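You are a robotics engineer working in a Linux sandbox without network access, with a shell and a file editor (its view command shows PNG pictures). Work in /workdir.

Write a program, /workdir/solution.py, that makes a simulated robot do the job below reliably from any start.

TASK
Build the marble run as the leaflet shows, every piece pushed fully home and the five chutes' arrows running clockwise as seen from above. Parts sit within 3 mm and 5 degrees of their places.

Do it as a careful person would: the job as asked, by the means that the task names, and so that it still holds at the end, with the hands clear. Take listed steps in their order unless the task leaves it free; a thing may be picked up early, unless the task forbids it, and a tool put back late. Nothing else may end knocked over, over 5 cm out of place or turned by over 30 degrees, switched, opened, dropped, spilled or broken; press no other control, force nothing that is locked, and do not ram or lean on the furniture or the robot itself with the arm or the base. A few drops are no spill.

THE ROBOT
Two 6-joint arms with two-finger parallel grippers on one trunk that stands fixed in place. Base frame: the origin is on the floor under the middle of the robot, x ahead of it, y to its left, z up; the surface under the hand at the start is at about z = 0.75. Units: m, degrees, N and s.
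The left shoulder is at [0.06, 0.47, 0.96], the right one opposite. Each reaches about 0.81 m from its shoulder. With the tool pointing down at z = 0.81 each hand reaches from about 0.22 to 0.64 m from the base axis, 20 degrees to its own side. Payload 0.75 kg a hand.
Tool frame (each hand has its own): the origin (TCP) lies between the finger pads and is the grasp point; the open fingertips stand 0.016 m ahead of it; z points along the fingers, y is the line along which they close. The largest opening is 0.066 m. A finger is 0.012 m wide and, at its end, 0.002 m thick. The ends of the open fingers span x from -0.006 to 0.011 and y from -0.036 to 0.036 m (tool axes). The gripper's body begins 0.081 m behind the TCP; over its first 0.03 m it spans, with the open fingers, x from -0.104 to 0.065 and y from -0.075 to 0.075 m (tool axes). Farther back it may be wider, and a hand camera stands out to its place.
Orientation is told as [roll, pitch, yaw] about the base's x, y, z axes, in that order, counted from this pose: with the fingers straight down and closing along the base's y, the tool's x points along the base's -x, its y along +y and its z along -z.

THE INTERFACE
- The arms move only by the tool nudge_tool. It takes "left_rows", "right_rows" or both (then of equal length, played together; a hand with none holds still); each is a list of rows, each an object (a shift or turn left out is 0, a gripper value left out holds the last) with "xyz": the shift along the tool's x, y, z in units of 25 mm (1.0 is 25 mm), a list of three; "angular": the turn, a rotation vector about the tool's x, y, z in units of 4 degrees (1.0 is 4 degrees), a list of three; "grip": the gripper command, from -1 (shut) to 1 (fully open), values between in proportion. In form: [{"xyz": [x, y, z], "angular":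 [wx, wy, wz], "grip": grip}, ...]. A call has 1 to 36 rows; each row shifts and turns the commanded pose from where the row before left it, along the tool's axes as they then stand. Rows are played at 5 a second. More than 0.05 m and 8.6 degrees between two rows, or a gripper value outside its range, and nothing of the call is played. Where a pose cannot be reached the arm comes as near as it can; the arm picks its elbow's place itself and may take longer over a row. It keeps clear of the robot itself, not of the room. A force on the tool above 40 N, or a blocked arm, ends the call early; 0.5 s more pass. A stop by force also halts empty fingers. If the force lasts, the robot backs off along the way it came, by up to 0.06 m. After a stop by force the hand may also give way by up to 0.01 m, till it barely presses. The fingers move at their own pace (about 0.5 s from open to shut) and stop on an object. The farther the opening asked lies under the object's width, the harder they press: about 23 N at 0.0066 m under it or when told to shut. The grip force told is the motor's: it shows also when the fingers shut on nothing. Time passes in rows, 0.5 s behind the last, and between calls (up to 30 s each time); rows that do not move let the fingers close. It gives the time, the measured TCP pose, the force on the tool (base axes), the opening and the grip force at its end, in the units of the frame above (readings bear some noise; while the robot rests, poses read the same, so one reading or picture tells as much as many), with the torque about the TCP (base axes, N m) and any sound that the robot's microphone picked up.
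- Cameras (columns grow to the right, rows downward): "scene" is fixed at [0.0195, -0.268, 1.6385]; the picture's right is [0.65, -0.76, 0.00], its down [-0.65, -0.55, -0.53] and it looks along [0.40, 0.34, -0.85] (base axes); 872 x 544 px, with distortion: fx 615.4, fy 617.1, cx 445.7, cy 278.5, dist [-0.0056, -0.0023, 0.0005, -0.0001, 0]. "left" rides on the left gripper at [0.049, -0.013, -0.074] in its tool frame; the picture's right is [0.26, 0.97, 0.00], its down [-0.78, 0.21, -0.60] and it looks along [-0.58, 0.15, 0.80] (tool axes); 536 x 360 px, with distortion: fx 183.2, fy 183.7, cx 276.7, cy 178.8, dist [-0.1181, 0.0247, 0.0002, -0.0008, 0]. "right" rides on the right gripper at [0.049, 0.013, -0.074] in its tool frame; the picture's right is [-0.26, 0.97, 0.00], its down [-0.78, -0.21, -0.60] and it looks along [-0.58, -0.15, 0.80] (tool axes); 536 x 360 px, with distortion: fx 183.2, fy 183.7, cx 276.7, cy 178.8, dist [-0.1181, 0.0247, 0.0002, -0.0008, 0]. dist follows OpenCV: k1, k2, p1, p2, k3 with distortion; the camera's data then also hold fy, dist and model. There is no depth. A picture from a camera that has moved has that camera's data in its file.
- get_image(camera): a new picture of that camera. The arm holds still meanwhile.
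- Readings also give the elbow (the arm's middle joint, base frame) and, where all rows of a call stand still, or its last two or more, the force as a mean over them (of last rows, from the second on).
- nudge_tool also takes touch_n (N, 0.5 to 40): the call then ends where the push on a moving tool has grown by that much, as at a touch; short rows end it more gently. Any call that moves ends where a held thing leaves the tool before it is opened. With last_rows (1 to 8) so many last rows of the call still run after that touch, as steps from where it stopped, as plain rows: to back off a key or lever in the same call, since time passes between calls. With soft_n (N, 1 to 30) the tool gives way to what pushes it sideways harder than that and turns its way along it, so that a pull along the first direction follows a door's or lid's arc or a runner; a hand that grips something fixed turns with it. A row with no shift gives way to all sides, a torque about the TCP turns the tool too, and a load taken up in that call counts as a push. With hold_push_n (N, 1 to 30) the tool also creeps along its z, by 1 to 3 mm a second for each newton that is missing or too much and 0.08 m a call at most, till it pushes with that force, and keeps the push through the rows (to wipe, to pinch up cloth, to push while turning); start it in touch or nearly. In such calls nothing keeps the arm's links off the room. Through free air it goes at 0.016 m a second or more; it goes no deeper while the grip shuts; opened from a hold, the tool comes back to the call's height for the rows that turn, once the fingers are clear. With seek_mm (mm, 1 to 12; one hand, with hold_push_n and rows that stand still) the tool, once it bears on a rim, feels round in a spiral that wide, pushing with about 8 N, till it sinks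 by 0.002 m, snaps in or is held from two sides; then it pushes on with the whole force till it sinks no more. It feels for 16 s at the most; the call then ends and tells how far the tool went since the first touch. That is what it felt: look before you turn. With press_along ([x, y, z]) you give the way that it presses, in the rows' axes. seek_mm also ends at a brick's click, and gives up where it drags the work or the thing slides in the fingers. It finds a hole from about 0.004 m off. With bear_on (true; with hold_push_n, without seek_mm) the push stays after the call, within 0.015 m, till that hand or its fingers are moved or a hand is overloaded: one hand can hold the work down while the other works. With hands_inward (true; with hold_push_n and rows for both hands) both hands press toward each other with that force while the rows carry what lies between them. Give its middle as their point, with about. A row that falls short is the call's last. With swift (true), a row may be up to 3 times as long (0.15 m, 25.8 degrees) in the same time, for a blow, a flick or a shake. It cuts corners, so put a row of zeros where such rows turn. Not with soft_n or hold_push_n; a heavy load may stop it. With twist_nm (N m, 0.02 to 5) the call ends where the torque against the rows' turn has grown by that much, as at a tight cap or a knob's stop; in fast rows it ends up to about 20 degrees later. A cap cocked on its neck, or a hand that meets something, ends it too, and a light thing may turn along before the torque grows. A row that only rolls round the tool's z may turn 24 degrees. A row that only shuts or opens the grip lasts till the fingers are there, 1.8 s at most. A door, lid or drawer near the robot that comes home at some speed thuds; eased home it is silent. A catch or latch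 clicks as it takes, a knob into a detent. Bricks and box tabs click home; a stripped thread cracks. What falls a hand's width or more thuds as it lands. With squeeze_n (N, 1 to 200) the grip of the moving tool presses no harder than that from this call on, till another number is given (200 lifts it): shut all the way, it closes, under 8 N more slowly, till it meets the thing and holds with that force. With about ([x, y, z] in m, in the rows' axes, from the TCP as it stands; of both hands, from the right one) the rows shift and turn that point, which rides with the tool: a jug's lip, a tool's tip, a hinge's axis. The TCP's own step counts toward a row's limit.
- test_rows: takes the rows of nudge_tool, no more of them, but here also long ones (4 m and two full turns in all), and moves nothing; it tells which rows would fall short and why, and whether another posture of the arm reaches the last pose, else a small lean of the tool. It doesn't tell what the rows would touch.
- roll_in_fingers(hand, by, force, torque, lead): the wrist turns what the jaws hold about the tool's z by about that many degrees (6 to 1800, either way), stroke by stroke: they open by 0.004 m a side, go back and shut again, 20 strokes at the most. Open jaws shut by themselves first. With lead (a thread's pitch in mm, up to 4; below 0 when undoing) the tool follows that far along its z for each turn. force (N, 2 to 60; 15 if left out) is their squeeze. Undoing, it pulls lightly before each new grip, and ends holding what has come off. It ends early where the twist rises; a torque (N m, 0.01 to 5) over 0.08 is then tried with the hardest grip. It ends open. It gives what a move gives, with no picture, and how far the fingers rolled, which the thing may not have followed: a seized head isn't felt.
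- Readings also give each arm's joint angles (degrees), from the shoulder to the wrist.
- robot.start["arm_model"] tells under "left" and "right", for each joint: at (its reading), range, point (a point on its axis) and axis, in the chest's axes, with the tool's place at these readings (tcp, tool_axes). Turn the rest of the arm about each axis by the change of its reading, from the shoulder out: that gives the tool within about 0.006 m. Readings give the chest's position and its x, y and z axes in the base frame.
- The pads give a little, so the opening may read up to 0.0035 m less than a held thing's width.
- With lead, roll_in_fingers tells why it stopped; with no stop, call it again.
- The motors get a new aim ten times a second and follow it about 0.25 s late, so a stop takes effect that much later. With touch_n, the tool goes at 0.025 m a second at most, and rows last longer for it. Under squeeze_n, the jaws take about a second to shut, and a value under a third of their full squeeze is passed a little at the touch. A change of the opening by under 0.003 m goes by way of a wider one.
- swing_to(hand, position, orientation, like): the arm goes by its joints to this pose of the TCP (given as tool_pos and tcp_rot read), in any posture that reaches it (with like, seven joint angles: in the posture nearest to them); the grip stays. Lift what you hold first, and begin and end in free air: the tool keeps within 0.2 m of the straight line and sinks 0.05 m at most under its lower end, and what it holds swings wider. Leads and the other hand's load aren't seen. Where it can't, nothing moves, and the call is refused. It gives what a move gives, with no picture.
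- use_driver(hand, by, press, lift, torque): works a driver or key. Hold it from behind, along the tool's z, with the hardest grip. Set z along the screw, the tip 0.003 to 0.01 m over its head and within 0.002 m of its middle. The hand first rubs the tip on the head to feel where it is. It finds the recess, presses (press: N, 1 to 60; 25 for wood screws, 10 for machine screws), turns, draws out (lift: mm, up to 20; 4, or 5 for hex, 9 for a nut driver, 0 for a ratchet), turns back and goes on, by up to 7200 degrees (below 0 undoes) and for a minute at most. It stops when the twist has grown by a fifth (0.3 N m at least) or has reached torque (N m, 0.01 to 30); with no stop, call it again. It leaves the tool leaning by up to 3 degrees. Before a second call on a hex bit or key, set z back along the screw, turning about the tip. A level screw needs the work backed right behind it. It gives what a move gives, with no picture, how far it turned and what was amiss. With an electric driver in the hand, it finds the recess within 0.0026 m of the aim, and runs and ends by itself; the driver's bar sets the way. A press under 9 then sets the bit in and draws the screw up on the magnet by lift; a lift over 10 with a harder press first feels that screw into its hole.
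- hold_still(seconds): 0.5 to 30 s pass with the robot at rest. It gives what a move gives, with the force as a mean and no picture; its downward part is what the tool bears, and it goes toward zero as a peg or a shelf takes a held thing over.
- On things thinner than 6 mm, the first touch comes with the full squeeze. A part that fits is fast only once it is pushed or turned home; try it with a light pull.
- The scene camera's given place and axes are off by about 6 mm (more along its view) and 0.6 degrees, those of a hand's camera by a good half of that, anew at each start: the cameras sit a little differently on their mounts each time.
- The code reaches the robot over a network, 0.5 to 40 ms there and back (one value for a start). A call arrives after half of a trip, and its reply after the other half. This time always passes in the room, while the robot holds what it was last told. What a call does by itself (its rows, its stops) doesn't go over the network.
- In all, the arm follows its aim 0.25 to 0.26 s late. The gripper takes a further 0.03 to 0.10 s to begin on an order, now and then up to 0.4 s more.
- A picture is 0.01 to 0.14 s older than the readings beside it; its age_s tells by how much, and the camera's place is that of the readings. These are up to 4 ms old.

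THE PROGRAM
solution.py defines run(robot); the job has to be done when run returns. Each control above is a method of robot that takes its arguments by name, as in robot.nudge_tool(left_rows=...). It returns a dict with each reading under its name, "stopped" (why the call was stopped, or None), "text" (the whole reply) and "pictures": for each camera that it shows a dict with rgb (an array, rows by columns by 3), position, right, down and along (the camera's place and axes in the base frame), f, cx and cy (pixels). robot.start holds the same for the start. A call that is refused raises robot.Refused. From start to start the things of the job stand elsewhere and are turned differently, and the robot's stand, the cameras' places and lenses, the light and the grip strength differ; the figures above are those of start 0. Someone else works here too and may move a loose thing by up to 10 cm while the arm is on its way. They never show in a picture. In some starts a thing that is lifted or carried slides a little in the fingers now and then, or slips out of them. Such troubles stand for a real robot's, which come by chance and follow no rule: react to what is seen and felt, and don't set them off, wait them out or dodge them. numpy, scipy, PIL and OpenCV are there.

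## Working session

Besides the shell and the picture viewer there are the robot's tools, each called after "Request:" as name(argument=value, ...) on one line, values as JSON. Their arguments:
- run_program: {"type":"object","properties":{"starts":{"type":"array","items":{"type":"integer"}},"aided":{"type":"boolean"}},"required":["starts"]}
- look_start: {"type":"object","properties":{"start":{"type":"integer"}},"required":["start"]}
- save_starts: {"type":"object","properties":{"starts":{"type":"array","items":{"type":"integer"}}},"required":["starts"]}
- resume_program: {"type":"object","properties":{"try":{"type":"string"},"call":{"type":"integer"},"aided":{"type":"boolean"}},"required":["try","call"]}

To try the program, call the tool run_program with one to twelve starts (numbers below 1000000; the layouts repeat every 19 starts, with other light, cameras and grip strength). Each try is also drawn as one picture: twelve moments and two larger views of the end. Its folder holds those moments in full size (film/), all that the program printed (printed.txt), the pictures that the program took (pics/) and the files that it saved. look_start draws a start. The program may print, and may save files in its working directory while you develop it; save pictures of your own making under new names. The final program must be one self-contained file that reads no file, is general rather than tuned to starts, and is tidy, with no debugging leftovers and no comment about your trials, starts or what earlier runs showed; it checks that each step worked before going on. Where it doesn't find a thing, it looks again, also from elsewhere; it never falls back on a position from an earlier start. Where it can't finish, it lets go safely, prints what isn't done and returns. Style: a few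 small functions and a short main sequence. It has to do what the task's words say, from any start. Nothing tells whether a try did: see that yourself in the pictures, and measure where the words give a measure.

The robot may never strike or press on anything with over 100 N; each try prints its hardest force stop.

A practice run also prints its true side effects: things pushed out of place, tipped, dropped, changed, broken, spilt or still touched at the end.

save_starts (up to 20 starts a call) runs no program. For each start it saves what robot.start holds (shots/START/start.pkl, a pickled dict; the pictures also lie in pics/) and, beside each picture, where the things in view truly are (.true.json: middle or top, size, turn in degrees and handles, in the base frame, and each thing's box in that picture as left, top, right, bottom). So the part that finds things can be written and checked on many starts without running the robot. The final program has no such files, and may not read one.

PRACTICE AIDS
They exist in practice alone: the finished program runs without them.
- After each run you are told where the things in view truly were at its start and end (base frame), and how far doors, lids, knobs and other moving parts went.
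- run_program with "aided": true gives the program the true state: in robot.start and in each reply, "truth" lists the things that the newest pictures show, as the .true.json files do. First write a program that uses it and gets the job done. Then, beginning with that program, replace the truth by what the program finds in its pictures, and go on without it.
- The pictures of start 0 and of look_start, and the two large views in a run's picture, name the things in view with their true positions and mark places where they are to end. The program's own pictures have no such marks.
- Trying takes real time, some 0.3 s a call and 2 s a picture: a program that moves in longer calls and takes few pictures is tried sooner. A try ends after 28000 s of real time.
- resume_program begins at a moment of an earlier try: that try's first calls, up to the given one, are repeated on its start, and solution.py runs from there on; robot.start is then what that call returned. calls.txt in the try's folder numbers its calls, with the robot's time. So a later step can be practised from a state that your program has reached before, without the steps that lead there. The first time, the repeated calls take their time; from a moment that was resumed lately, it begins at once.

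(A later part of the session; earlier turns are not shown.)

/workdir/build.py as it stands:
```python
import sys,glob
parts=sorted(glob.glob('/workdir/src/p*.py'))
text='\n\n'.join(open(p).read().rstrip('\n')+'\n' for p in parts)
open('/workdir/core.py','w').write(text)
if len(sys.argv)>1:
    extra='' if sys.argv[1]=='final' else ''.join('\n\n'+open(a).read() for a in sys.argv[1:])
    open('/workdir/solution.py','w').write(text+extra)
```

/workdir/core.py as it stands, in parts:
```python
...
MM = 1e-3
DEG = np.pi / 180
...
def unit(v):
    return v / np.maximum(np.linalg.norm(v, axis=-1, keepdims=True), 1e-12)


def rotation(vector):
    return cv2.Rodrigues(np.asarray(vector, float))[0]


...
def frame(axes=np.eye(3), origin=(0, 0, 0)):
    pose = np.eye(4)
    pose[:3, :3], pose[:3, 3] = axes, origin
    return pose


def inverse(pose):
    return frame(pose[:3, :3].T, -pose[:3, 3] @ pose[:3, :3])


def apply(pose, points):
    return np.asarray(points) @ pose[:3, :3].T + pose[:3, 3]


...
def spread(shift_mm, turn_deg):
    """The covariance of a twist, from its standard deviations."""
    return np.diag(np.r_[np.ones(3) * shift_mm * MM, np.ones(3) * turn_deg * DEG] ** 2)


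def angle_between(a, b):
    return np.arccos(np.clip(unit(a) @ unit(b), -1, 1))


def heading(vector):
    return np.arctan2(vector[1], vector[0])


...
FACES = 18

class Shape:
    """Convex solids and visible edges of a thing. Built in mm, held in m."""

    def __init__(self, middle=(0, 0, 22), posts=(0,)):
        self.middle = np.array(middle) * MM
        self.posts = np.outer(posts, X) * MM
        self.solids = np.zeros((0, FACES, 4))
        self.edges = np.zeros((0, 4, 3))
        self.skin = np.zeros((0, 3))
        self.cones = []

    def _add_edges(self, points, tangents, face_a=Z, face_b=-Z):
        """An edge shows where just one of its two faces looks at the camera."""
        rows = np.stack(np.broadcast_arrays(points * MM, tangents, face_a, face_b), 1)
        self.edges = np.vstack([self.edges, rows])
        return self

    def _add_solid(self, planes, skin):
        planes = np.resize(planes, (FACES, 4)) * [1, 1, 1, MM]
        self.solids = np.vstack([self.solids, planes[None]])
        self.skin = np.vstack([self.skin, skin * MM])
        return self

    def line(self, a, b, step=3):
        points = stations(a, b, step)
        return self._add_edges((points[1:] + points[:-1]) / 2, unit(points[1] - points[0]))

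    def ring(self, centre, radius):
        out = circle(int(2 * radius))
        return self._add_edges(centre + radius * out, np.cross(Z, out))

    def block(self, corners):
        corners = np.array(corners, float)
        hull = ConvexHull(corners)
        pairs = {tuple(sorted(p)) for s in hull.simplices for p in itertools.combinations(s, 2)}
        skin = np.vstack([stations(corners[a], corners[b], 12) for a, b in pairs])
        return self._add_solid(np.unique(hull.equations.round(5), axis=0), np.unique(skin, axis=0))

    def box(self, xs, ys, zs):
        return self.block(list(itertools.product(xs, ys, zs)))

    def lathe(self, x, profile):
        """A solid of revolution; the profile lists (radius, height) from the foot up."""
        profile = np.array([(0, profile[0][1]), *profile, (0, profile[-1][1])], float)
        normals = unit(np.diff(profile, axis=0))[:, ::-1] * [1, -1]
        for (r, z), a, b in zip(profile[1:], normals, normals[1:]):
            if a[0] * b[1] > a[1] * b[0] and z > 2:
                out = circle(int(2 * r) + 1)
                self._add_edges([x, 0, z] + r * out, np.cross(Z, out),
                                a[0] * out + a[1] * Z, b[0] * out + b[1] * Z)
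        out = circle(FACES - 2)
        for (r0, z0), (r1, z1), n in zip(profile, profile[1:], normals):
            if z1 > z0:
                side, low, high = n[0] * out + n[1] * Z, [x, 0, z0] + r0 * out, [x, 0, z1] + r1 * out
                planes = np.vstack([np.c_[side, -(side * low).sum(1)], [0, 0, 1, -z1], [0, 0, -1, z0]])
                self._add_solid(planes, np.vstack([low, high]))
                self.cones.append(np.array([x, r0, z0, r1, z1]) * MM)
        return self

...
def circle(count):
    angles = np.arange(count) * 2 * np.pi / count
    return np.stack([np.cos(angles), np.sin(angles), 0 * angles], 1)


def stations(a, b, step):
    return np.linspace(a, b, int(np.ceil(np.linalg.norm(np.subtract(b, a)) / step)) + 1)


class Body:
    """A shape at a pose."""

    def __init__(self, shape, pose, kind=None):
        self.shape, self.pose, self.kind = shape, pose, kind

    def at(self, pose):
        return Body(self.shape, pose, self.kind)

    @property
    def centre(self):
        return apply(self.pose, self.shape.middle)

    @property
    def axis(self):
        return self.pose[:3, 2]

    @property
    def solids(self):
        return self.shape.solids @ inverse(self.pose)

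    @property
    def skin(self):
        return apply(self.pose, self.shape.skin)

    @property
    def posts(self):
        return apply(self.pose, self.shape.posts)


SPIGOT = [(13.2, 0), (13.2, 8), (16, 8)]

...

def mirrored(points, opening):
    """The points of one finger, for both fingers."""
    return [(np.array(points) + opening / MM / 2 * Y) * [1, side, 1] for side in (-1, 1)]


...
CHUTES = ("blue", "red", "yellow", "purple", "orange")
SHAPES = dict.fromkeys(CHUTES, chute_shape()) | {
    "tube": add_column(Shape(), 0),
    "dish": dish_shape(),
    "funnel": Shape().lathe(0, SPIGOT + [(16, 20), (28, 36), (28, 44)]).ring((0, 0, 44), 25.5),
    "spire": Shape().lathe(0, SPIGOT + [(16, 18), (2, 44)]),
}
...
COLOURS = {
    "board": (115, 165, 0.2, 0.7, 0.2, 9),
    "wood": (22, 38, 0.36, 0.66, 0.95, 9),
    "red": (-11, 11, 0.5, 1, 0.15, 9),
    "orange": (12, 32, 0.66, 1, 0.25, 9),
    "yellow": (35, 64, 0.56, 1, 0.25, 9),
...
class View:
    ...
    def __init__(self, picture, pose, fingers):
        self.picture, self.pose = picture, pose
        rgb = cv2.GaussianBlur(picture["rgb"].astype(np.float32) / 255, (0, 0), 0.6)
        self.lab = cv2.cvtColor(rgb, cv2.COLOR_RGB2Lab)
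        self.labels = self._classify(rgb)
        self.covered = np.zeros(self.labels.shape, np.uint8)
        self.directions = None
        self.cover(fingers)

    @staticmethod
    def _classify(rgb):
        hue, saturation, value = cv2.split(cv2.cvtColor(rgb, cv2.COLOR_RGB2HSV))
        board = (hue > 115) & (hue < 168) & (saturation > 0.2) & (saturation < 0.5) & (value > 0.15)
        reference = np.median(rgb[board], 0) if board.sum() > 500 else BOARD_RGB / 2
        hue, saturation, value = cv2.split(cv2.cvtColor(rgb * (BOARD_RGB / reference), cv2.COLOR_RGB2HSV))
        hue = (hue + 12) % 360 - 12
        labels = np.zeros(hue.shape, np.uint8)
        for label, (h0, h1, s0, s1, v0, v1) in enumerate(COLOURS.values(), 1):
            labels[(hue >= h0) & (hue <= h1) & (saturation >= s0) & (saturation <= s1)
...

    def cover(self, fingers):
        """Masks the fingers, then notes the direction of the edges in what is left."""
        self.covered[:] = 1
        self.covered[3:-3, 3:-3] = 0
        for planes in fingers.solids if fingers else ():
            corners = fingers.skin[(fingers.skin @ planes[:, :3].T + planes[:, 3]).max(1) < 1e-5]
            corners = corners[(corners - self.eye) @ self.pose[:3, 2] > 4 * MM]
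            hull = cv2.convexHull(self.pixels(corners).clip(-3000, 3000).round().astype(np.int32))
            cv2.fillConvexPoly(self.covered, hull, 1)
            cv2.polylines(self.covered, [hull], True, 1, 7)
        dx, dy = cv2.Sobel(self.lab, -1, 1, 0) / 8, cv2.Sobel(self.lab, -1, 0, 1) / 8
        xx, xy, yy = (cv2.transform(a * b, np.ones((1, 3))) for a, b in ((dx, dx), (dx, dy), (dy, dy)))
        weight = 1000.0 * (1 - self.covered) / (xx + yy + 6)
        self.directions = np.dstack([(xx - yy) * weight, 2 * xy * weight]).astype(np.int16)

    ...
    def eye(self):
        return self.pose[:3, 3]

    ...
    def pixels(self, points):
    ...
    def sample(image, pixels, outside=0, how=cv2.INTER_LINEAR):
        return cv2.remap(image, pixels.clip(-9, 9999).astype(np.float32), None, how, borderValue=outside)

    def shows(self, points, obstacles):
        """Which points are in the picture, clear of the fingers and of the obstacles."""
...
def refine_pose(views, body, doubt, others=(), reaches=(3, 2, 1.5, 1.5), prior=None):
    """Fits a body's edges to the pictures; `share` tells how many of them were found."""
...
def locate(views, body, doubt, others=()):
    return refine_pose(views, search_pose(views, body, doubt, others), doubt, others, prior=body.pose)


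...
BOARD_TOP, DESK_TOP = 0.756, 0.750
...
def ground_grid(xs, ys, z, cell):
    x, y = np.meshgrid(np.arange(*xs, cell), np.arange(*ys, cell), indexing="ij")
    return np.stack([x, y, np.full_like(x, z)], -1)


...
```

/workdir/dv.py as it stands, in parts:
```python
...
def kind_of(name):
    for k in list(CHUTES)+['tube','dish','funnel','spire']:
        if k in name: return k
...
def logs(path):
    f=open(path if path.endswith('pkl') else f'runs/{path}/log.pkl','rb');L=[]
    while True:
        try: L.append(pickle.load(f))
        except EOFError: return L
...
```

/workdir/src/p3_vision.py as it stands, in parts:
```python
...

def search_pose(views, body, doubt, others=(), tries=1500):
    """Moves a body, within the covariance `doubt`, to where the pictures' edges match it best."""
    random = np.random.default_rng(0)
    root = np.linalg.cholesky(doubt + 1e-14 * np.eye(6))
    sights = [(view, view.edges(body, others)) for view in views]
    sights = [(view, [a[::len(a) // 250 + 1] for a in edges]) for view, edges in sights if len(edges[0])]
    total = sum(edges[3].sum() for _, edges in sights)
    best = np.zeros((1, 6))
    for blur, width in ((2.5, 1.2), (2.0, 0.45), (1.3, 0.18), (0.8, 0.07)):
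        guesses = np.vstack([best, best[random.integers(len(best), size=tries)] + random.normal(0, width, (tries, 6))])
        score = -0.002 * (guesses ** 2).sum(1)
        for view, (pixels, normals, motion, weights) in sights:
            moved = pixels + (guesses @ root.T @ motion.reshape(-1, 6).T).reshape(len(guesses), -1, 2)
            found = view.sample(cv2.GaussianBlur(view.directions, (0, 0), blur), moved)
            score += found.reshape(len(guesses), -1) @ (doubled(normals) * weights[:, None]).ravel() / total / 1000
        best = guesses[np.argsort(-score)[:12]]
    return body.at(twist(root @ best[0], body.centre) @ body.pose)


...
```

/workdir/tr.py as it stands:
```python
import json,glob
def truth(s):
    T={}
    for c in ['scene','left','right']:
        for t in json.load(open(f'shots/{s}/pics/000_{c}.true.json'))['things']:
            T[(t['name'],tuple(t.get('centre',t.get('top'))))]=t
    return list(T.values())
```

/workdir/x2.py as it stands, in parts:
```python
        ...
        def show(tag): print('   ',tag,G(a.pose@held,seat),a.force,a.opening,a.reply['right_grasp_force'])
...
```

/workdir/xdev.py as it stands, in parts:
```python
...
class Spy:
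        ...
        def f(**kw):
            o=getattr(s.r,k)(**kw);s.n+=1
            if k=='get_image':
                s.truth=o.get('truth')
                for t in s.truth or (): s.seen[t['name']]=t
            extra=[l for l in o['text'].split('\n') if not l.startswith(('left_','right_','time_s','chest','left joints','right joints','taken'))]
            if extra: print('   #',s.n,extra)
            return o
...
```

View /workdir/v/a.png

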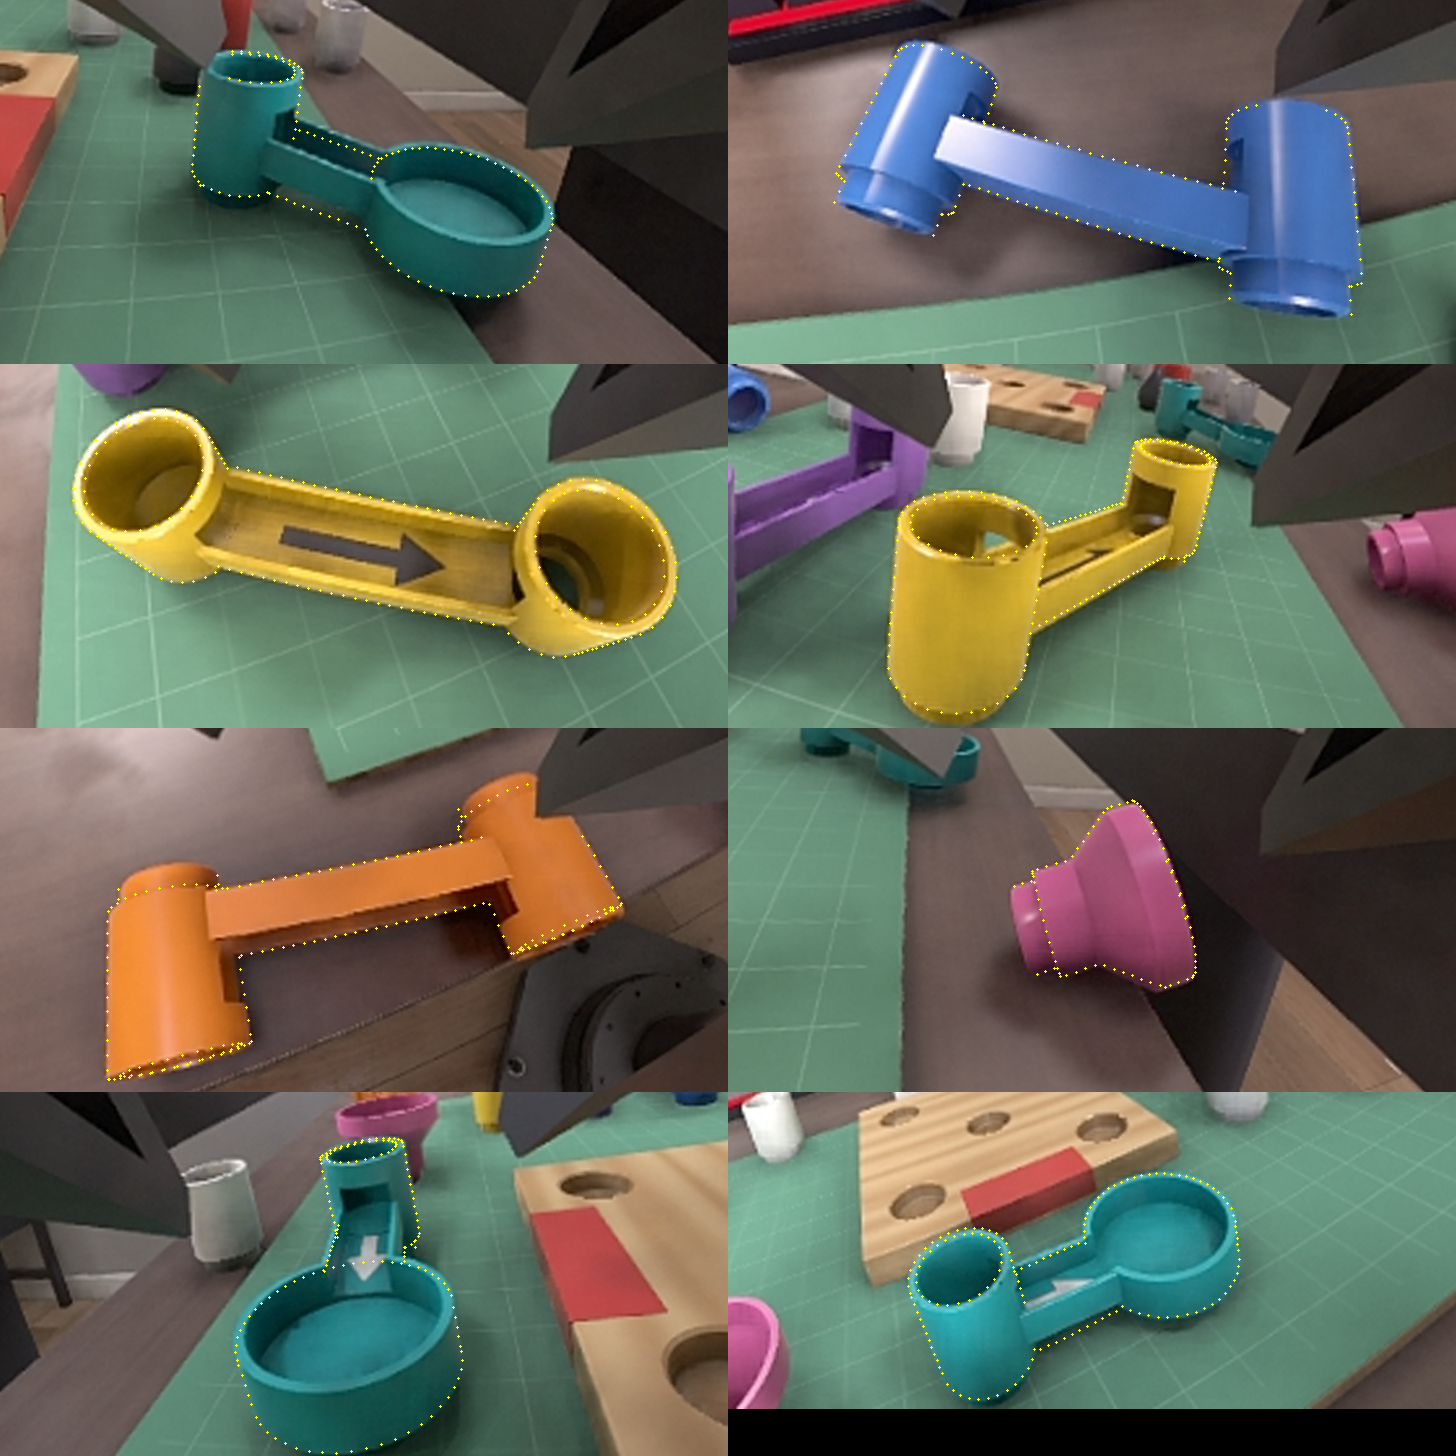

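```bash
cd /workdir; python - <<'E'
p='src/p2_shapes.py';s=open(p).read()
a=s.index("class Shape:");b=s.index("    def _add_edges")
s=s[:a]+'''class Shape:
    """Convex solids and visible edges of a thing. Built in mm, held in m.

    A piece has its spigots at `posts` along x, is held at one of its `holds`
    (x, height, radius) and can lie on a table rolled about x by one of its `rests`.
    """

    def __init__(self, middle=(0, 0, 22), posts=(0,), holds=(), rests=()):
        self.middle = np.array(middle) * MM
        self.posts = np.outer(posts, X) * MM
        self.holds, self.rests = np.array(holds) * MM, np.array(rests) * DEG
        self.round = len(posts) == 1
        self.solids = np.zeros((0, FACES, 4))
        self.edges = np.zeros((0, 4, 3))
        self.skin, self.core = np.zeros((2, 0, 3))
        self.cones = []

'''+s[b:]
s=s.replace('''        self.skin = np.vstack([self.skin, skin * MM])
''','''        self.skin = np.vstack([self.skin, skin * MM])
        self.core = np.vstack([self.core, (0.7 * skin + 0.3 * skin.mean(0)) * MM])
''')
s=s.replace('''    def ring(self''','''    def polygon(self, corners, step=3):
        for a, b in zip(corners, [*corners[1:], corners[0]]):
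            self.line(a, b, step)
        return self

    def ring(self''')
s=s.replace("if a[0] * b[1] > a[1] * b[0] and z > 2:","if a[0] * b[1] > a[1] * b[0]:")
a=s.index("SPIGOT = ");b=s.index("def mirrored")
s=s[:a]+'''SPIGOT = [(13.2, 0.3), (13.2, 8), (16, 8)]


def add_column(shape, x):
    return shape.lathe(x, SPIGOT + [(16, 44)]).ring((x, 0, 44), 13.55)


def add_trough(shape, xs, floors, tops):
    ends = list(zip(xs, floors, tops))
    for side in (-1, 1):
        for level, face in ((1, -Z), (2, Z)):
            a, b = [np.array([end[0], side * 11, end[level]], float) for end in ends]
            shape.add_edges(stations(a, b, 3)[1:-1], unit(b - a), side * Y, face)
        shape.block([(x, side * y, z) for x, *zs in ends for y in (8.8, 11) for z in zs])
    return shape.block([(x, y, floor + z) for x, floor, _ in ends for y in (-11, 11) for z in (0, 2.2)])


def chute_shape():
    shape = Shape(posts=(-50, 50), holds=[(x, z, 16) for z in (28, 37) for x in (-50, 50)], rests=(0, 90, -90, 180))
    half_arrow = [(-21.5, 2.4), (9, 2.4), (9, 6.7)]
    arrow = half_arrow + [(21.5, 0)] + [(x, -y) for x, y in half_arrow[::-1]]
    shape.polygon([(x, y, 14.6 - 0.072 * x) for x, y in arrow], 2)
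    return add_trough(add_column(add_column(shape, -50), 50), (-38, 38), (15, 9.5), (27, 21.6))


def dish_shape():
    shape = Shape(middle=(41, 0, 18), posts=(0, 70.7), holds=[(0, 28, 16), (0, 37, 16)], rests=(0, 90, -90, 180))
    shape.lathe(70.7, SPIGOT[:2] + [(27, 8), (27, 24)]).ring((70.7, 0, 24), 24.5)
    return add_trough(add_column(shape, 0), (12, 46), (14.5, 10.5), (28.7, 23.2))


def funnel_shape():
    shape = Shape(middle=(0, 0, 27), holds=[(0, 38, 28)], rests=(0, 67, 180))
    return shape.lathe(0, SPIGOT + [(16, 20), (28, 34.2), (28, 44)]).ring((0, 0, 44), 26)


def spire_shape():
    return Shape(middle=(0, 0, 16), holds=[(0, 17.5, 16)], rests=(0, 90, 117)).lathe(0, SPIGOT + [(16, 18), (2, 44)])


def rectangle(xs, ys, z):
    return [(xs[i], ys[j], z) for i, j in ((0, 0), (0, 1), (1, 1), (1, 0))]


def add_board(shape):
    xs, ys = (-190, 100), (-340, 340)
    return shape.box(xs, ys, (-6, -0.4)).polygon(rectangle(xs, ys, -0.4), 6)


def plate_shape():
    sides = np.array([-77.8, 77.8])
    shape = Shape(middle=(0, 0, 16)).box(sides, sides, (0, 15.6))
    for x, y in [(0, 0), *itertools.product((-50, 50), repeat=2)]:
        shape.ring((x, y, 15.3), 13.5)
    return shape.polygon(rectangle(sides, sides, 15.6)).polygon(rectangle(sides, sides, 0.6), 6)


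'''+s[b:]
a=s.index("SHAPES = ")
s=s[:a]+'''SHAPES = dict.fromkeys(CHUTES, chute_shape()) | {
    "dish": dish_shape(), "funnel": funnel_shape(), "spire": spire_shape(),
    "tube": add_column(Shape(holds=[(0, 28, 16), (0, 37, 16)], rests=(0, 90, 180)), 0),
}
'''
s=s.replace("_add_edges","add_edges")
open(p,'w').write(s)
E
cat > src/p6_pieces.py <<'E'
# ------------------------------------------------------------ finding pieces

CELL = 4 * MM


def colour_share(views, body, others):
    """How much of the body, where it is in view, shows its colour."""
    points, hits = apply(body.pose, body.shape.core[::2]), [np.zeros(1)]
    for view in views:
        hits.append(view.sample(view.mask(body.kind), view.pixels(points)[None])[0][view.shows(points, others)])
    return np.concatenate(hits).mean()


def colour_votes(views, grid, known):
    """For each colour and grid point, the share of the views that show that colour there."""
    votes = np.zeros((len(COLOURS) + 1, *grid.shape[:2]), np.float32)
    for view in views:
        blocked = view.covered | view.silhouette(known)
        labels = view.sample(np.where(blocked, 255, view.labels), view.pixels(grid), 255, cv2.INTER_NEAREST)
        nearness = (0.25 / np.linalg.norm(grid - view.eye, axis=2)).clip(0, 1) ** 3
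        votes += (labels == np.arange(len(votes))[:, None, None]) * nearness
    ground = votes[:3].sum(0)
    return {kind: own / (0.7 * (own + ground) + 0.3 * votes.sum(0) + 0.3) for kind, own in zip(COLOURS, votes[1:])}


def colour_patches(votes, grid, shape, count):
    """The centres and long directions of the strongest patches in a map of votes."""
    size = (np.ptp(shape.skin[:, 0]) / 2 + 4 * MM) * (1 if shape.round else 1.3)
    votes = ((votes - 0.3) / 0.4).clip(0, 1)
    for _ in range(count):
        strength = cv2.GaussianBlur(votes, (0, 0), size / CELL / 2.5)
        if strength.max() < 0.03:
            return
        centre = grid.reshape(-1, 3)[strength.argmax()]
        for _ in range(3):
            near = np.linalg.norm(grid - centre, axis=2) < size + CELL
            centre = np.average(grid[near], 0, votes[near])
        yield centre, heading(np.linalg.eigh(np.cov(grid[near].T, aweights=votes[near], ddof=0))[1][:, 2])
        votes[near] = 0


def resting_poses(shape, centre, yaw):
    """The ways in which a piece may stand or lie around a centre."""
    for roll in shape.rests:
        turns = 2 if not shape.round else 12 if abs(np.sin(roll)) > 0.1 else 1
        for turn in np.arange(turns) * 2 * np.pi / turns:
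            axes = rotation((yaw + turn) * Z) @ rotation(roll * X)
            yield frame(axes, centre - axes @ shape.middle)


def doubt_about(body, shift_mm, turn_deg):
    """A covariance for a body's pose, without the spin that a round piece doesn't show."""
    doubt = spread(shift_mm, turn_deg)
    if body.kind and body.shape.round:
        doubt[3:, 3:] -= np.outer(body.axis, body.axis) * (turn_deg * DEG) ** 2 * 0.9999
    return doubt


def best_views(views, centre, others, count=5):
    points = centre + 14 * MM * circle(8)
    worth = [view.shows(points, others).mean() / np.linalg.norm(view.eye - centre) for view in views]
    return [views[i] for i in np.argsort(worth)[::-1][:count] if worth[i] > 1]


def identify(views, kind, centre, yaw, others):
    """The best fitting pose of a piece near a centre, and how well it fits (0 to 1)."""
    views, shape = best_views(views, centre, others), SHAPES[kind]
    rough = []
    for pose in resting_poses(shape, centre, yaw):
        body = Body(shape, pose, kind)
        rough.append(refine_pose(views[:4], body, doubt_about(body, 6, 10), reaches=(7, 5, 3, 2)))
    rough = rough[:1] + sorted(rough[1:], key=lambda fit: -fit.share)[:3]
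    fits = [locate(views, fit.body, doubt_about(fit.body, 4, 6), others) for fit in rough]
    best = max(fits, key=lambda fit: fit.share + 0.04 * fit.body.axis[2])
    return best.body, best.share * min(1, 0.3 + colour_share(views, best.body, others)) * (best.count > 40)


def find_pieces(views, wanted, scene):
    """Looks for the wanted kinds of pieces around the board; returns those that it finds."""
    grid = apply(scene.board.pose, ground_grid((-0.32, 0.23), (-0.52, 0.52), 16 * MM, CELL))
    clear = scene.heights(scene.fixtures).at(grid) < grid[..., 2]
    votes, found = colour_votes(views, grid, scene.built + scene.loose), []
    for kind in sorted(set(wanted), key=list(SHAPES).index):
        count = wanted.count(kind)
        for centre, yaw in colour_patches(votes[kind] * clear, grid, SHAPES[kind], count + 4):
            others = scene.built + scene.loose + found
            body, quality = identify(views, kind, centre, yaw, nearby(others, centre) + [scene.plate])
            if quality > 0.5 and all(np.linalg.norm(body.centre - other.centre) > 24 * MM for other in others):
                found.append(body)
                count -= 1
            note("find", kind, centre / MM, body.centre / MM, body.axis, round(quality, 2))
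            if not count:
                break
    return found


def nearby(bodies, point, distance=0.15):
    return [body for body in bodies if np.linalg.norm(body.centre - point) < distance]
E
cat > src/p7_scene.py <<'E'
# --------------------------------------------------------------------- scene

class Heights:
    """A map of how high things stand. All that lies above it is free."""

    ORIGIN, STEP, SIZE = np.array([-0.2, -0.9]), 2 * MM, np.array([620, 900])

    def __init__(self, bodies):
        self.maps = {0: np.full(self.SIZE, DESK_TOP, np.float32)}
        for body in bodies:
            window, tops = self.footprint(body)
            np.maximum(self.maps[0][window], tops, out=self.maps[0][window])

    @classmethod
    def cells(cls, points):
        return ((points[..., :2] - cls.ORIGIN) / cls.STEP + 0.5).astype(int).clip(0, cls.SIZE - 1)

    @classmethod
    @functools.lru_cache(200)
    def footprint(cls, body):
        cells = cls.cells(body.skin)
        window = tuple(slice(low, high + 1) for low, high in zip(cells.min(0), cells.max(0)))
        xy, tops = np.moveaxis(np.mgrid[window], 0, -1) * cls.STEP + cls.ORIGIN, 0
        for planes in body.solids:
            rises = planes[:, 2] + 1e-9
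            levels = -(xy @ planes[:, :2].T + planes[:, 3] - 0.3 * MM) / rises
            top = levels[..., rises > 0].min(-1)
            tops = np.maximum(tops, np.where(top >= levels[..., rises < 0].max(-1), top, 0))
        return window, tops.astype(np.float32)

    def at(self, points, margin_mm=0):
        """The height of what stands within the margin of each point."""
        if margin_mm not in self.maps:
            self.maps[margin_mm] = cv2.dilate(self.maps[0], cv2.getStructuringElement(cv2.MORPH_ELLIPSE, (margin_mm + 1,) * 2))
        cells = self.cells(points)
        return self.maps[margin_mm][cells[..., 0], cells[..., 1]]

    def clearance(self, points):
        """The free distance, up to 16 mm, around each cloud of points."""
        free = [np.maximum((points[..., 2] - self.at(points, margin)).min(-1), inner * MM)
                for inner, margin in itertools.pairwise((0, 2, 4, 6, 10, 16))]
        return np.minimum(np.min(free, 0), 16 * MM)


class Scene:
    """Where the plate, the pieces and the things around them are."""

    def __init__(self, plate):
        self.plate, self.board = Body(plate_shape(), plate), Body(add_board(Shape()), plate)
        leaflet = Shape().block([(x, y, z) for x, z in ((109, -6), (109, 6), (290, 262), (307, 262), (307, -6))
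                                 for y in (-355, 53)])
        desk_things = Shape().box((180, 330), (50, 500), (-6, 22)).box((30, 330), (-600, -370), (-6, 18))
        trunk = Shape().box((-180, 180), (-600, 600), (700, 840))
        self.fixtures = [Body(leaflet, plate), Body(desk_things, plate), Body(trunk, np.eye(4))]
        self.loose, self.built = [], []

    def heights(self, bodies):
        return Heights(bodies)
E
python - <<'E'
p='/workdir/src/p3_vision.py';s=open(p).read()
a=s.index("        self.covered = np.zeros");b=s.index("    @staticmethod\n    def _classify")
s=s[:a]+'''        self.covered = self.silhouette([fingers] if fingers else [], 7)
        cv2.rectangle(self.covered, (0, 0), self.covered.shape[::-1], 1, 7)
        self.directions = self._edge_directions()

'''+s[b:]
a=s.index("    def cover(");b=s.index("    @property\n    def eye")
s=s[:a]+'''    def _edge_directions(self):
        dx, dy = cv2.Sobel(self.lab, -1, 1, 0) / 8, cv2.Sobel(self.lab, -1, 0, 1) / 8
        xx, xy, yy = (cv2.transform(a * b, np.ones((1, 3))) for a, b in ((dx, dx), (dx, dy), (dy, dy)))
        weight = 1000.0 * (1 - self.covered) / (xx + yy + 6)
        return np.dstack([(xx - yy) * weight, 2 * xy * weight]).astype(np.int16)

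    def silhouette(self, bodies, border=3):
        mask = np.zeros(self.labels.shape, np.uint8)
        for body in bodies:
            for corners in np.split(body.skin, body.shape.parts[:-1]):
                corners = corners[(corners - self.eye) @ self.pose[:3, 2] > 4 * MM]
                if len(corners):
                    hull = cv2.convexHull(self.pixels(corners).clip(-3000, 3000).round().astype(np.int32))
                    cv2.polylines(cv2.fillConvexPoly(mask, hull, 1), [hull], True, 1, border)
        return mask

'''+s[b:]
open(p,'w').write(s)
p='/workdir/src/p2_shapes.py';s=open(p).read()
s=s.replace("        self.cones = []\n","        self.cones, self.parts = [], []\n").replace("        self.core = np.vstack","        self.parts.append(len(self.skin))\n        self.core = np.vstack")
open(p,'w').write(s)
p='/workdir/build.py';s=open(p).read()
s='''import sys,glob,re
parts=sorted(glob.glob('/workdir/src/p*.py'))
text='\\n\\n'.join(open(p).read().rstrip('\\n')+'\\n' for p in parts)
open('/workdir/core.py','w').write(text+"\\n\\ndef note(*a,**k):\\n    if VERBOSE: print(*a)\\nVERBOSE=[]\\n")
if len(sys.argv)>1:
    if sys.argv[1]=='final': text=re.sub(r'^ *note\\(.*\\n','',text,flags=re.M)
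    else: text+=''.join('\\n\\n'+open(a).read() for a in sys.argv[1:])
    open('/workdir/solution.py','w').write(text)
'''
open(p,'w').write(s)
E
python build.py; cat > det.py <<'E'
from dv import *
import glob,sys,time
from tr import truth
ALL=list(CHUTES)+['dish','funnel','spire']+['tube']*10
def load_run(r):
    L=[d for d in logs(r+'/log.pkl') if d['tag']=='cal'];return [view(d) for d in L],Scene(L[0]['plate']),L
if __name__=='__main__':
  if len(sys.argv)>2: VERBOSE.append(1)
  for r in sorted(glob.glob('runs/'+sys.argv[1])):
    V,sc,L=load_run(r);t=time.process_time();F=find_pieces(V,ALL,sc);t=time.process_time()-t
    pickle.dump([(b.kind,b.pose) for b in F],open(r+'/found.pkl','wb'))
    T=truth(int(r.split('start')[1])%19);P=inverse(sc.plate.pose)
    y=[b for b in F if b.kind=='purple'][0];off=np.round(([t_ for t_ in T if 'purple' in t_['name']][0]['centre']-apply(P,y.centre))*100)/100;off[2]=.756
    out=[]
    for tt in T:
        k=kind_of(tt['name']);c=lambda b:apply(P@b.pose,[.04085*(k=='dish'),0,.022])+off
        C=[b for b in F if b.kind==k]
        if not C: out.append(k+' MISSING');continue
        b=min(C,key=lambda b:np.linalg.norm(c(b)-tt['centre']));e=np.linalg.norm(c(b)-tt['centre'])/MM;dt=angle_between(b.axis,Z)/DEG-tt['tilt']
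        dy=0 if b.shape.round else (heading((P@b.pose)[:,0])/DEG-tt['yaw']+180)%360-180
        if e>2.5 or abs(dt)>4 or abs(dy)>3: out.append(f"{k}{tt['centre']} e{e:.0f} tilt{dt:.0f} yaw{dy:.0f}")
    print(r,len(F),'%.1fs'%t,out,[(b.kind,round(angle_between(b.axis,Z)/DEG)) for b in F if b.kind in('spire','funnel')])
E
export OMP_NUM_THREADS=1 OPENBLAS_NUM_THREADS=1; python det.py '012_start1' v
```

```text
find blue [637.31 210.35 772.  ] [635.17 211.63 776.92] [0.01 0.   1.  ] 0.8
find red [ 415.79 -221.17  772.  ] [ 415.46 -221.15  778.53] [-0.01 -0.    1.  ] 0.81
find yellow [426.53 172.42 772.  ] [428.05 172.25 778.33] [-0.  0.  1.] 0.91
find purple [544.69 313.93 772.  ] [539.41 307.39 775.34] [0.04 0.05 1.  ] 0.78
find orange [420.63 311.65 772.  ] [422.15 304.16 775.87] [0.04 0.07 1.  ] 0.88
find dish [410.87 -86.75 772.  ] [406.46 -86.81 774.14] [0. 0. 1.] 0.78
find funnel [465.04  89.67 772.  ] [460.66  87.44 783.11] [-0.   -0.01  1.  ] 0.86
find spire [ 469.01 -311.17  772.  ] [ 469.44 -312.23  772.16] [-0.03  0.    1.  ] 0.73
find tube [ 652.24 -232.63  772.  ] [ 623.27 -236.66  774.3 ] [-0.04  0.06  1.  ] 0.56
find tube [ 622.99 -172.18  772.  ] [ 621.99 -172.7   777.88] [0. 0. 1.] 0.78
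find tube [320.98  54.29 772.  ] [321.88  53.39 766.4 ] [-0.99 -0.16 -0.  ] 0.88
find tube [ 552.   -181.95  772.  ] [ 551.66 -182.49  778.15] [-0.  0.  1.] 0.91
find tube [ 506.58 -234.72  772.  ] [ 505.9  -233.94  778.18] [ 0. -0.  1.] 0.87
find tube [ 318.55 -184.39  772.  ] [ 319.05 -188.25  766.18] [-0.97  0.24  0.01] 0.79
find tube [ 616.46 -235.49  772.  ] [ 619.84 -235.54  777.8 ] [0. 0. 1.] 0.86
find tube [ 663.52 -155.95  772.  ] [ 667.23 -160.28  778.34] [0.29 0.94 0.16] 0.29
find tube [669.65 -27.17 772.  ] [685.12 -19.51 769.03] [-0.4   0.87  0.27] 0.32
find tube [668.2  -87.54 772.  ] [668.66 -97.16 776.72] [ 0.37 -0.92 -0.16] 0.33
find tube [393.4   6.4 772. ] [394.75   4.4  778.33] [0. 0. 1.] 0.91
find tube [588.21  70.89 772.  ] [590.28  68.94 777.76] [-0.  0.  1.] 0.91
find tube [646.33 304.03 772.  ] [644.71 308.14 772.3 ] [-0.02 -0.25  0.97] 0.28
find tube [ 576.13 -318.42  772.  ] [ 574.12 -319.36  778.62] [0. 0. 1.] 0.93
runs/012_start1 17 12.3s ['tube[0.63, -0.213, 0.778] e5 tilt4 yaw0', 'tube[0.457, 0.018, 0.778] e60 tilt0 yaw0'] [('funnel', 1), ('spire', 1)]
```

```bash
cd /workdir; python - <<'E'
p='src/p6_pieces.py';s=open(p).read()
a=s.index("def identify");b=s.index("def nearby")
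s=s[:a]+'''def identify(views, kind, centre, yaw, others):
    """The best fitting pose of a piece near a centre, and how well it fits (0 to 1)."""
    views, shape = best_views(views, centre, others), SHAPES[kind]
    guesses = [Body(shape, pose, kind) for pose in resting_poses(shape, centre, yaw)]
    fits = [locate(views, body, doubt_about(body, 5, 6), others) for body in guesses[:len(shape.posts)]]
    if max(fit.share for fit in fits) < 0.82:
        rough = [refine_pose(views[:4], body, doubt_about(body, 6, 10), reaches=(7, 5, 3, 2)) for body in guesses]
        rough.sort(key=lambda fit: -fit.share)
        fits += [locate(views, fit.body, doubt_about(fit.body, 4, 6), others) for fit in rough[:3]]
    best = max(fits, key=lambda fit: fit.share + 0.03 * fit.body.axis[2])
    note("    identify", [(round(f.share, 2), round(f.body.axis[2], 1)) for f in fits])
    return best.body, best.share * min(1, 0.3 + colour_share(views, best.body, others)) * (best.count > 40)


def find_pieces(views, wanted, scene):
    """Looks for the wanted kinds of pieces around the board; returns those that it finds."""
    grid = apply(scene.board.pose, ground_grid((-0.32, 0.23), (-0.52, 0.52), 16 * MM, CELL))
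    clear = Heights(scene.fixtures).at(grid) < grid[..., 2]
    known, found = scene.built + scene.loose, []
    votes = colour_votes(views, grid, known + [scene.leaflet])
    for kind in sorted(set(wanted), key=list(SHAPES).index):
        count, candidates = wanted.count(kind), []
        for centre, yaw in colour_patches(votes[kind] * clear, grid, SHAPES[kind], count + 4):
            sure = [body for body, quality in candidates if quality > 0.68]
            if len(sure) < count:
                others = nearby(known + found + sure, centre) + [scene.plate]
                candidates = distinct(candidates + [identify(views, kind, centre, yaw, others)], known + found)
                note("find", kind, centre / MM, [round(c[1], 2) for c in candidates])
        found += [body for body, quality in candidates[:count] if quality > 0.5]
    return found


def distinct(candidates, known):
    """The candidates, best first, without those that take the place of another."""
    kept = []
    for body, quality in sorted(candidates, key=lambda candidate: -candidate[1]):
        if not nearby(known + [other for other, _ in kept], body.centre, 24 * MM):
            kept.append((body, quality))
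    return kept


'''+s[b:]
open(p,'w').write(s)
p='src/p7_scene.py';s=open(p).read()
s=s.replace("        self.fixtures = [Body(leaflet, plate), ","        self.leaflet = Body(leaflet, plate)\n        self.fixtures = [self.leaflet, ")
open(p,'w').write(s)
p='src/p3_vision.py';s=open(p).read()
s=s.replace("tries=1500","tries=900").replace("len(a) // 250 + 1","len(a) // 150 + 1")
open(p,'w').write(s)
E
sed -i 's/np.set_printoptions(suppress=True,precision=2,linewidth=2\(..\))/np.set_printoptions(suppress=True,precision=2,linewidth=220,legacy="1.25")/' dv.py xdev.py
python build.py; export OMP_NUM_THREADS=1 OPENBLAS_NUM_THREADS=1; python det.py '012_start?' v > d1.txt & python det.py '01[23]_start??' v > d2.txt; wait; grep -h ^runs d1.txt d2.txt; grep -h -B1 -E "find (blue|red|yel|pur|ora)" d1.txt d2.txt | grep identify | cut -c14-40 | paste - - - - -
```

```text
runs/012_start0 18 7.6s [] [('funnel', 1), ('spire', 2)]
runs/012_start1 18 6.4s [] [('funnel', 1), ('spire', 1)]
runs/012_start2 16 7.9s ['tube[0.317, -0.109, 0.772] e102 tilt1 yaw0', 'tube[0.311, -0.181, 0.772] e156 tilt1 yaw0'] [('funnel', 1), ('spire', 1)]
runs/012_start4 18 5.1s [] [('funnel', 0), ('spire', 1)]
runs/012_start9 18 3.7s [] [('funnel', 0), ('spire', 1)]
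runs/012_start11 18 7.5s ['blue[0.53, 0.285, 0.778] e3 tilt1 yaw0'] [('funnel', 0), ('spire', 127)]
runs/012_start12 17 6.6s ['tube[0.34, 0.185, 0.778] e178 tilt91 yaw0'] [('funnel', 0), ('spire', 2)]
runs/012_start13 18 8.1s ['tube[0.574, -0.15, 0.778] e3 tilt1 yaw0', 'tube[0.58, -0.276, 0.778] e4 tilt1 yaw0'] [('funnel', 64), ('spire', 1)]
runs/012_start14 18 5.2s [] [('funnel', 69), ('spire', 1)]
runs/013_start14 18 4.2s [] [('funnel', 69), ('spire', 1)]
runs/013_start15 18 3.3s [] [('funnel', 1), ('spire', 1)]
[(0.81, 1.0), (0.65, 1.0), 	[(0.83, 1.0), (0.68, 1.0)]	[(0.69, 1.0), (0.81, 1.0), 	[(0.74, 1.0), (0.63, 1.0), 	[(0.68, 1.0), (0.81, 1.0), 
[(0.8, 1.0), (0.67, 1.0), (	[(0.69, 1.0), (0.81, 1.0), 	[(0.91, 1.0), (0.75, 1.0)]	[(0.78, 1.0), (0.71, 1.0), 	[(0.88, 1.0), (0.77, 1.0)]
[(0.68, 1.0), (0.78, 1.0), 	[(0.77, 1.0), (0.63, 1.0), 	[(0.81, 1.0), (0.71, 1.0), 	[(0.86, 1.0), (0.71, 1.0)]	[(0.82, 1.0), (0.71, 1.0)]
[(0.76, 1.0), (0.66, 1.0), 	[(0.85, 1.0), (0.7, 1.0)]	[(0.72, 1.0), (0.86, 1.0)]	[(0.85, 1.0), (0.74, 1.0)]	[(0.74, 1.0), (0.89, 1.0)]
[(0.64, 1.0), (0.78, 1.0), 	[(0.84, 1.0), (0.73, 1.0)]	[(0.83, 1.0), (0.72, 1.0)]	[(0.67, 1.0), (0.83, 1.0)]	[(0.87, 1.0), (0.75, 1.0)]
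[(0.68, 1.0), (0.59, 1.0), 	[(0.82, 1.0), (0.68, 1.0), 	[(0.66, 1.0), (0.81, 1.0), 	[(0.78, 1.0), (0.66, 1.0), 	[(0.77, 1.0), (0.64, 1.0), 
[(0.8, 1.0), (0.7, 1.0), (0	[(0.66, 1.0), (0.79, 1.0), 	[(0.74, 1.0), (0.87, 1.0)]	[(0.85, 1.0), (0.72, 1.0)]	[(0.86, 1.0), (0.72, 1.0)]
[(0.8, 1.0), (0.67, 1.0), (	[(0.55, 1.0), (0.68, 1.0), 	[(0.4, 1.0), (0.25, 1.0), (	[(0.72, 1.0), (0.82, 1.0)]	[(0.85, 1.0), (0.72, 1.0)]
[(0.83, 1.0), (0.7, 1.0)]	[(0.34, 0.9), (0.31, 1.0), 	[(0.83, 1.0), (0.68, 1.0)]	[(0.89, 1.0), (0.77, 1.0)]	[(0.87, 1.0), (0.75, 1.0)]
[(0.2, 1.0), (0.22, 1.0), (	[(0.34, 0.9), (0.3, 1.0), (	[(0.81, 1.0), (0.68, 1.0), 	[(0.84, 1.0), (0.74, 1.0)]	[(0.74, 1.0), (0.87, 1.0)]
[(0.24, 1.0), (0.22, 1.0), 	[(0.82, 1.0), (0.69, 1.0), 	[(0.74, 1.0), (0.87, 1.0)]	[(0.7, 1.0), (0.85, 1.0)]	[(0.84, 1.0), (0.71, 1.0)]
[(0.78, 1.0), (0.87, 1.0)]				
```

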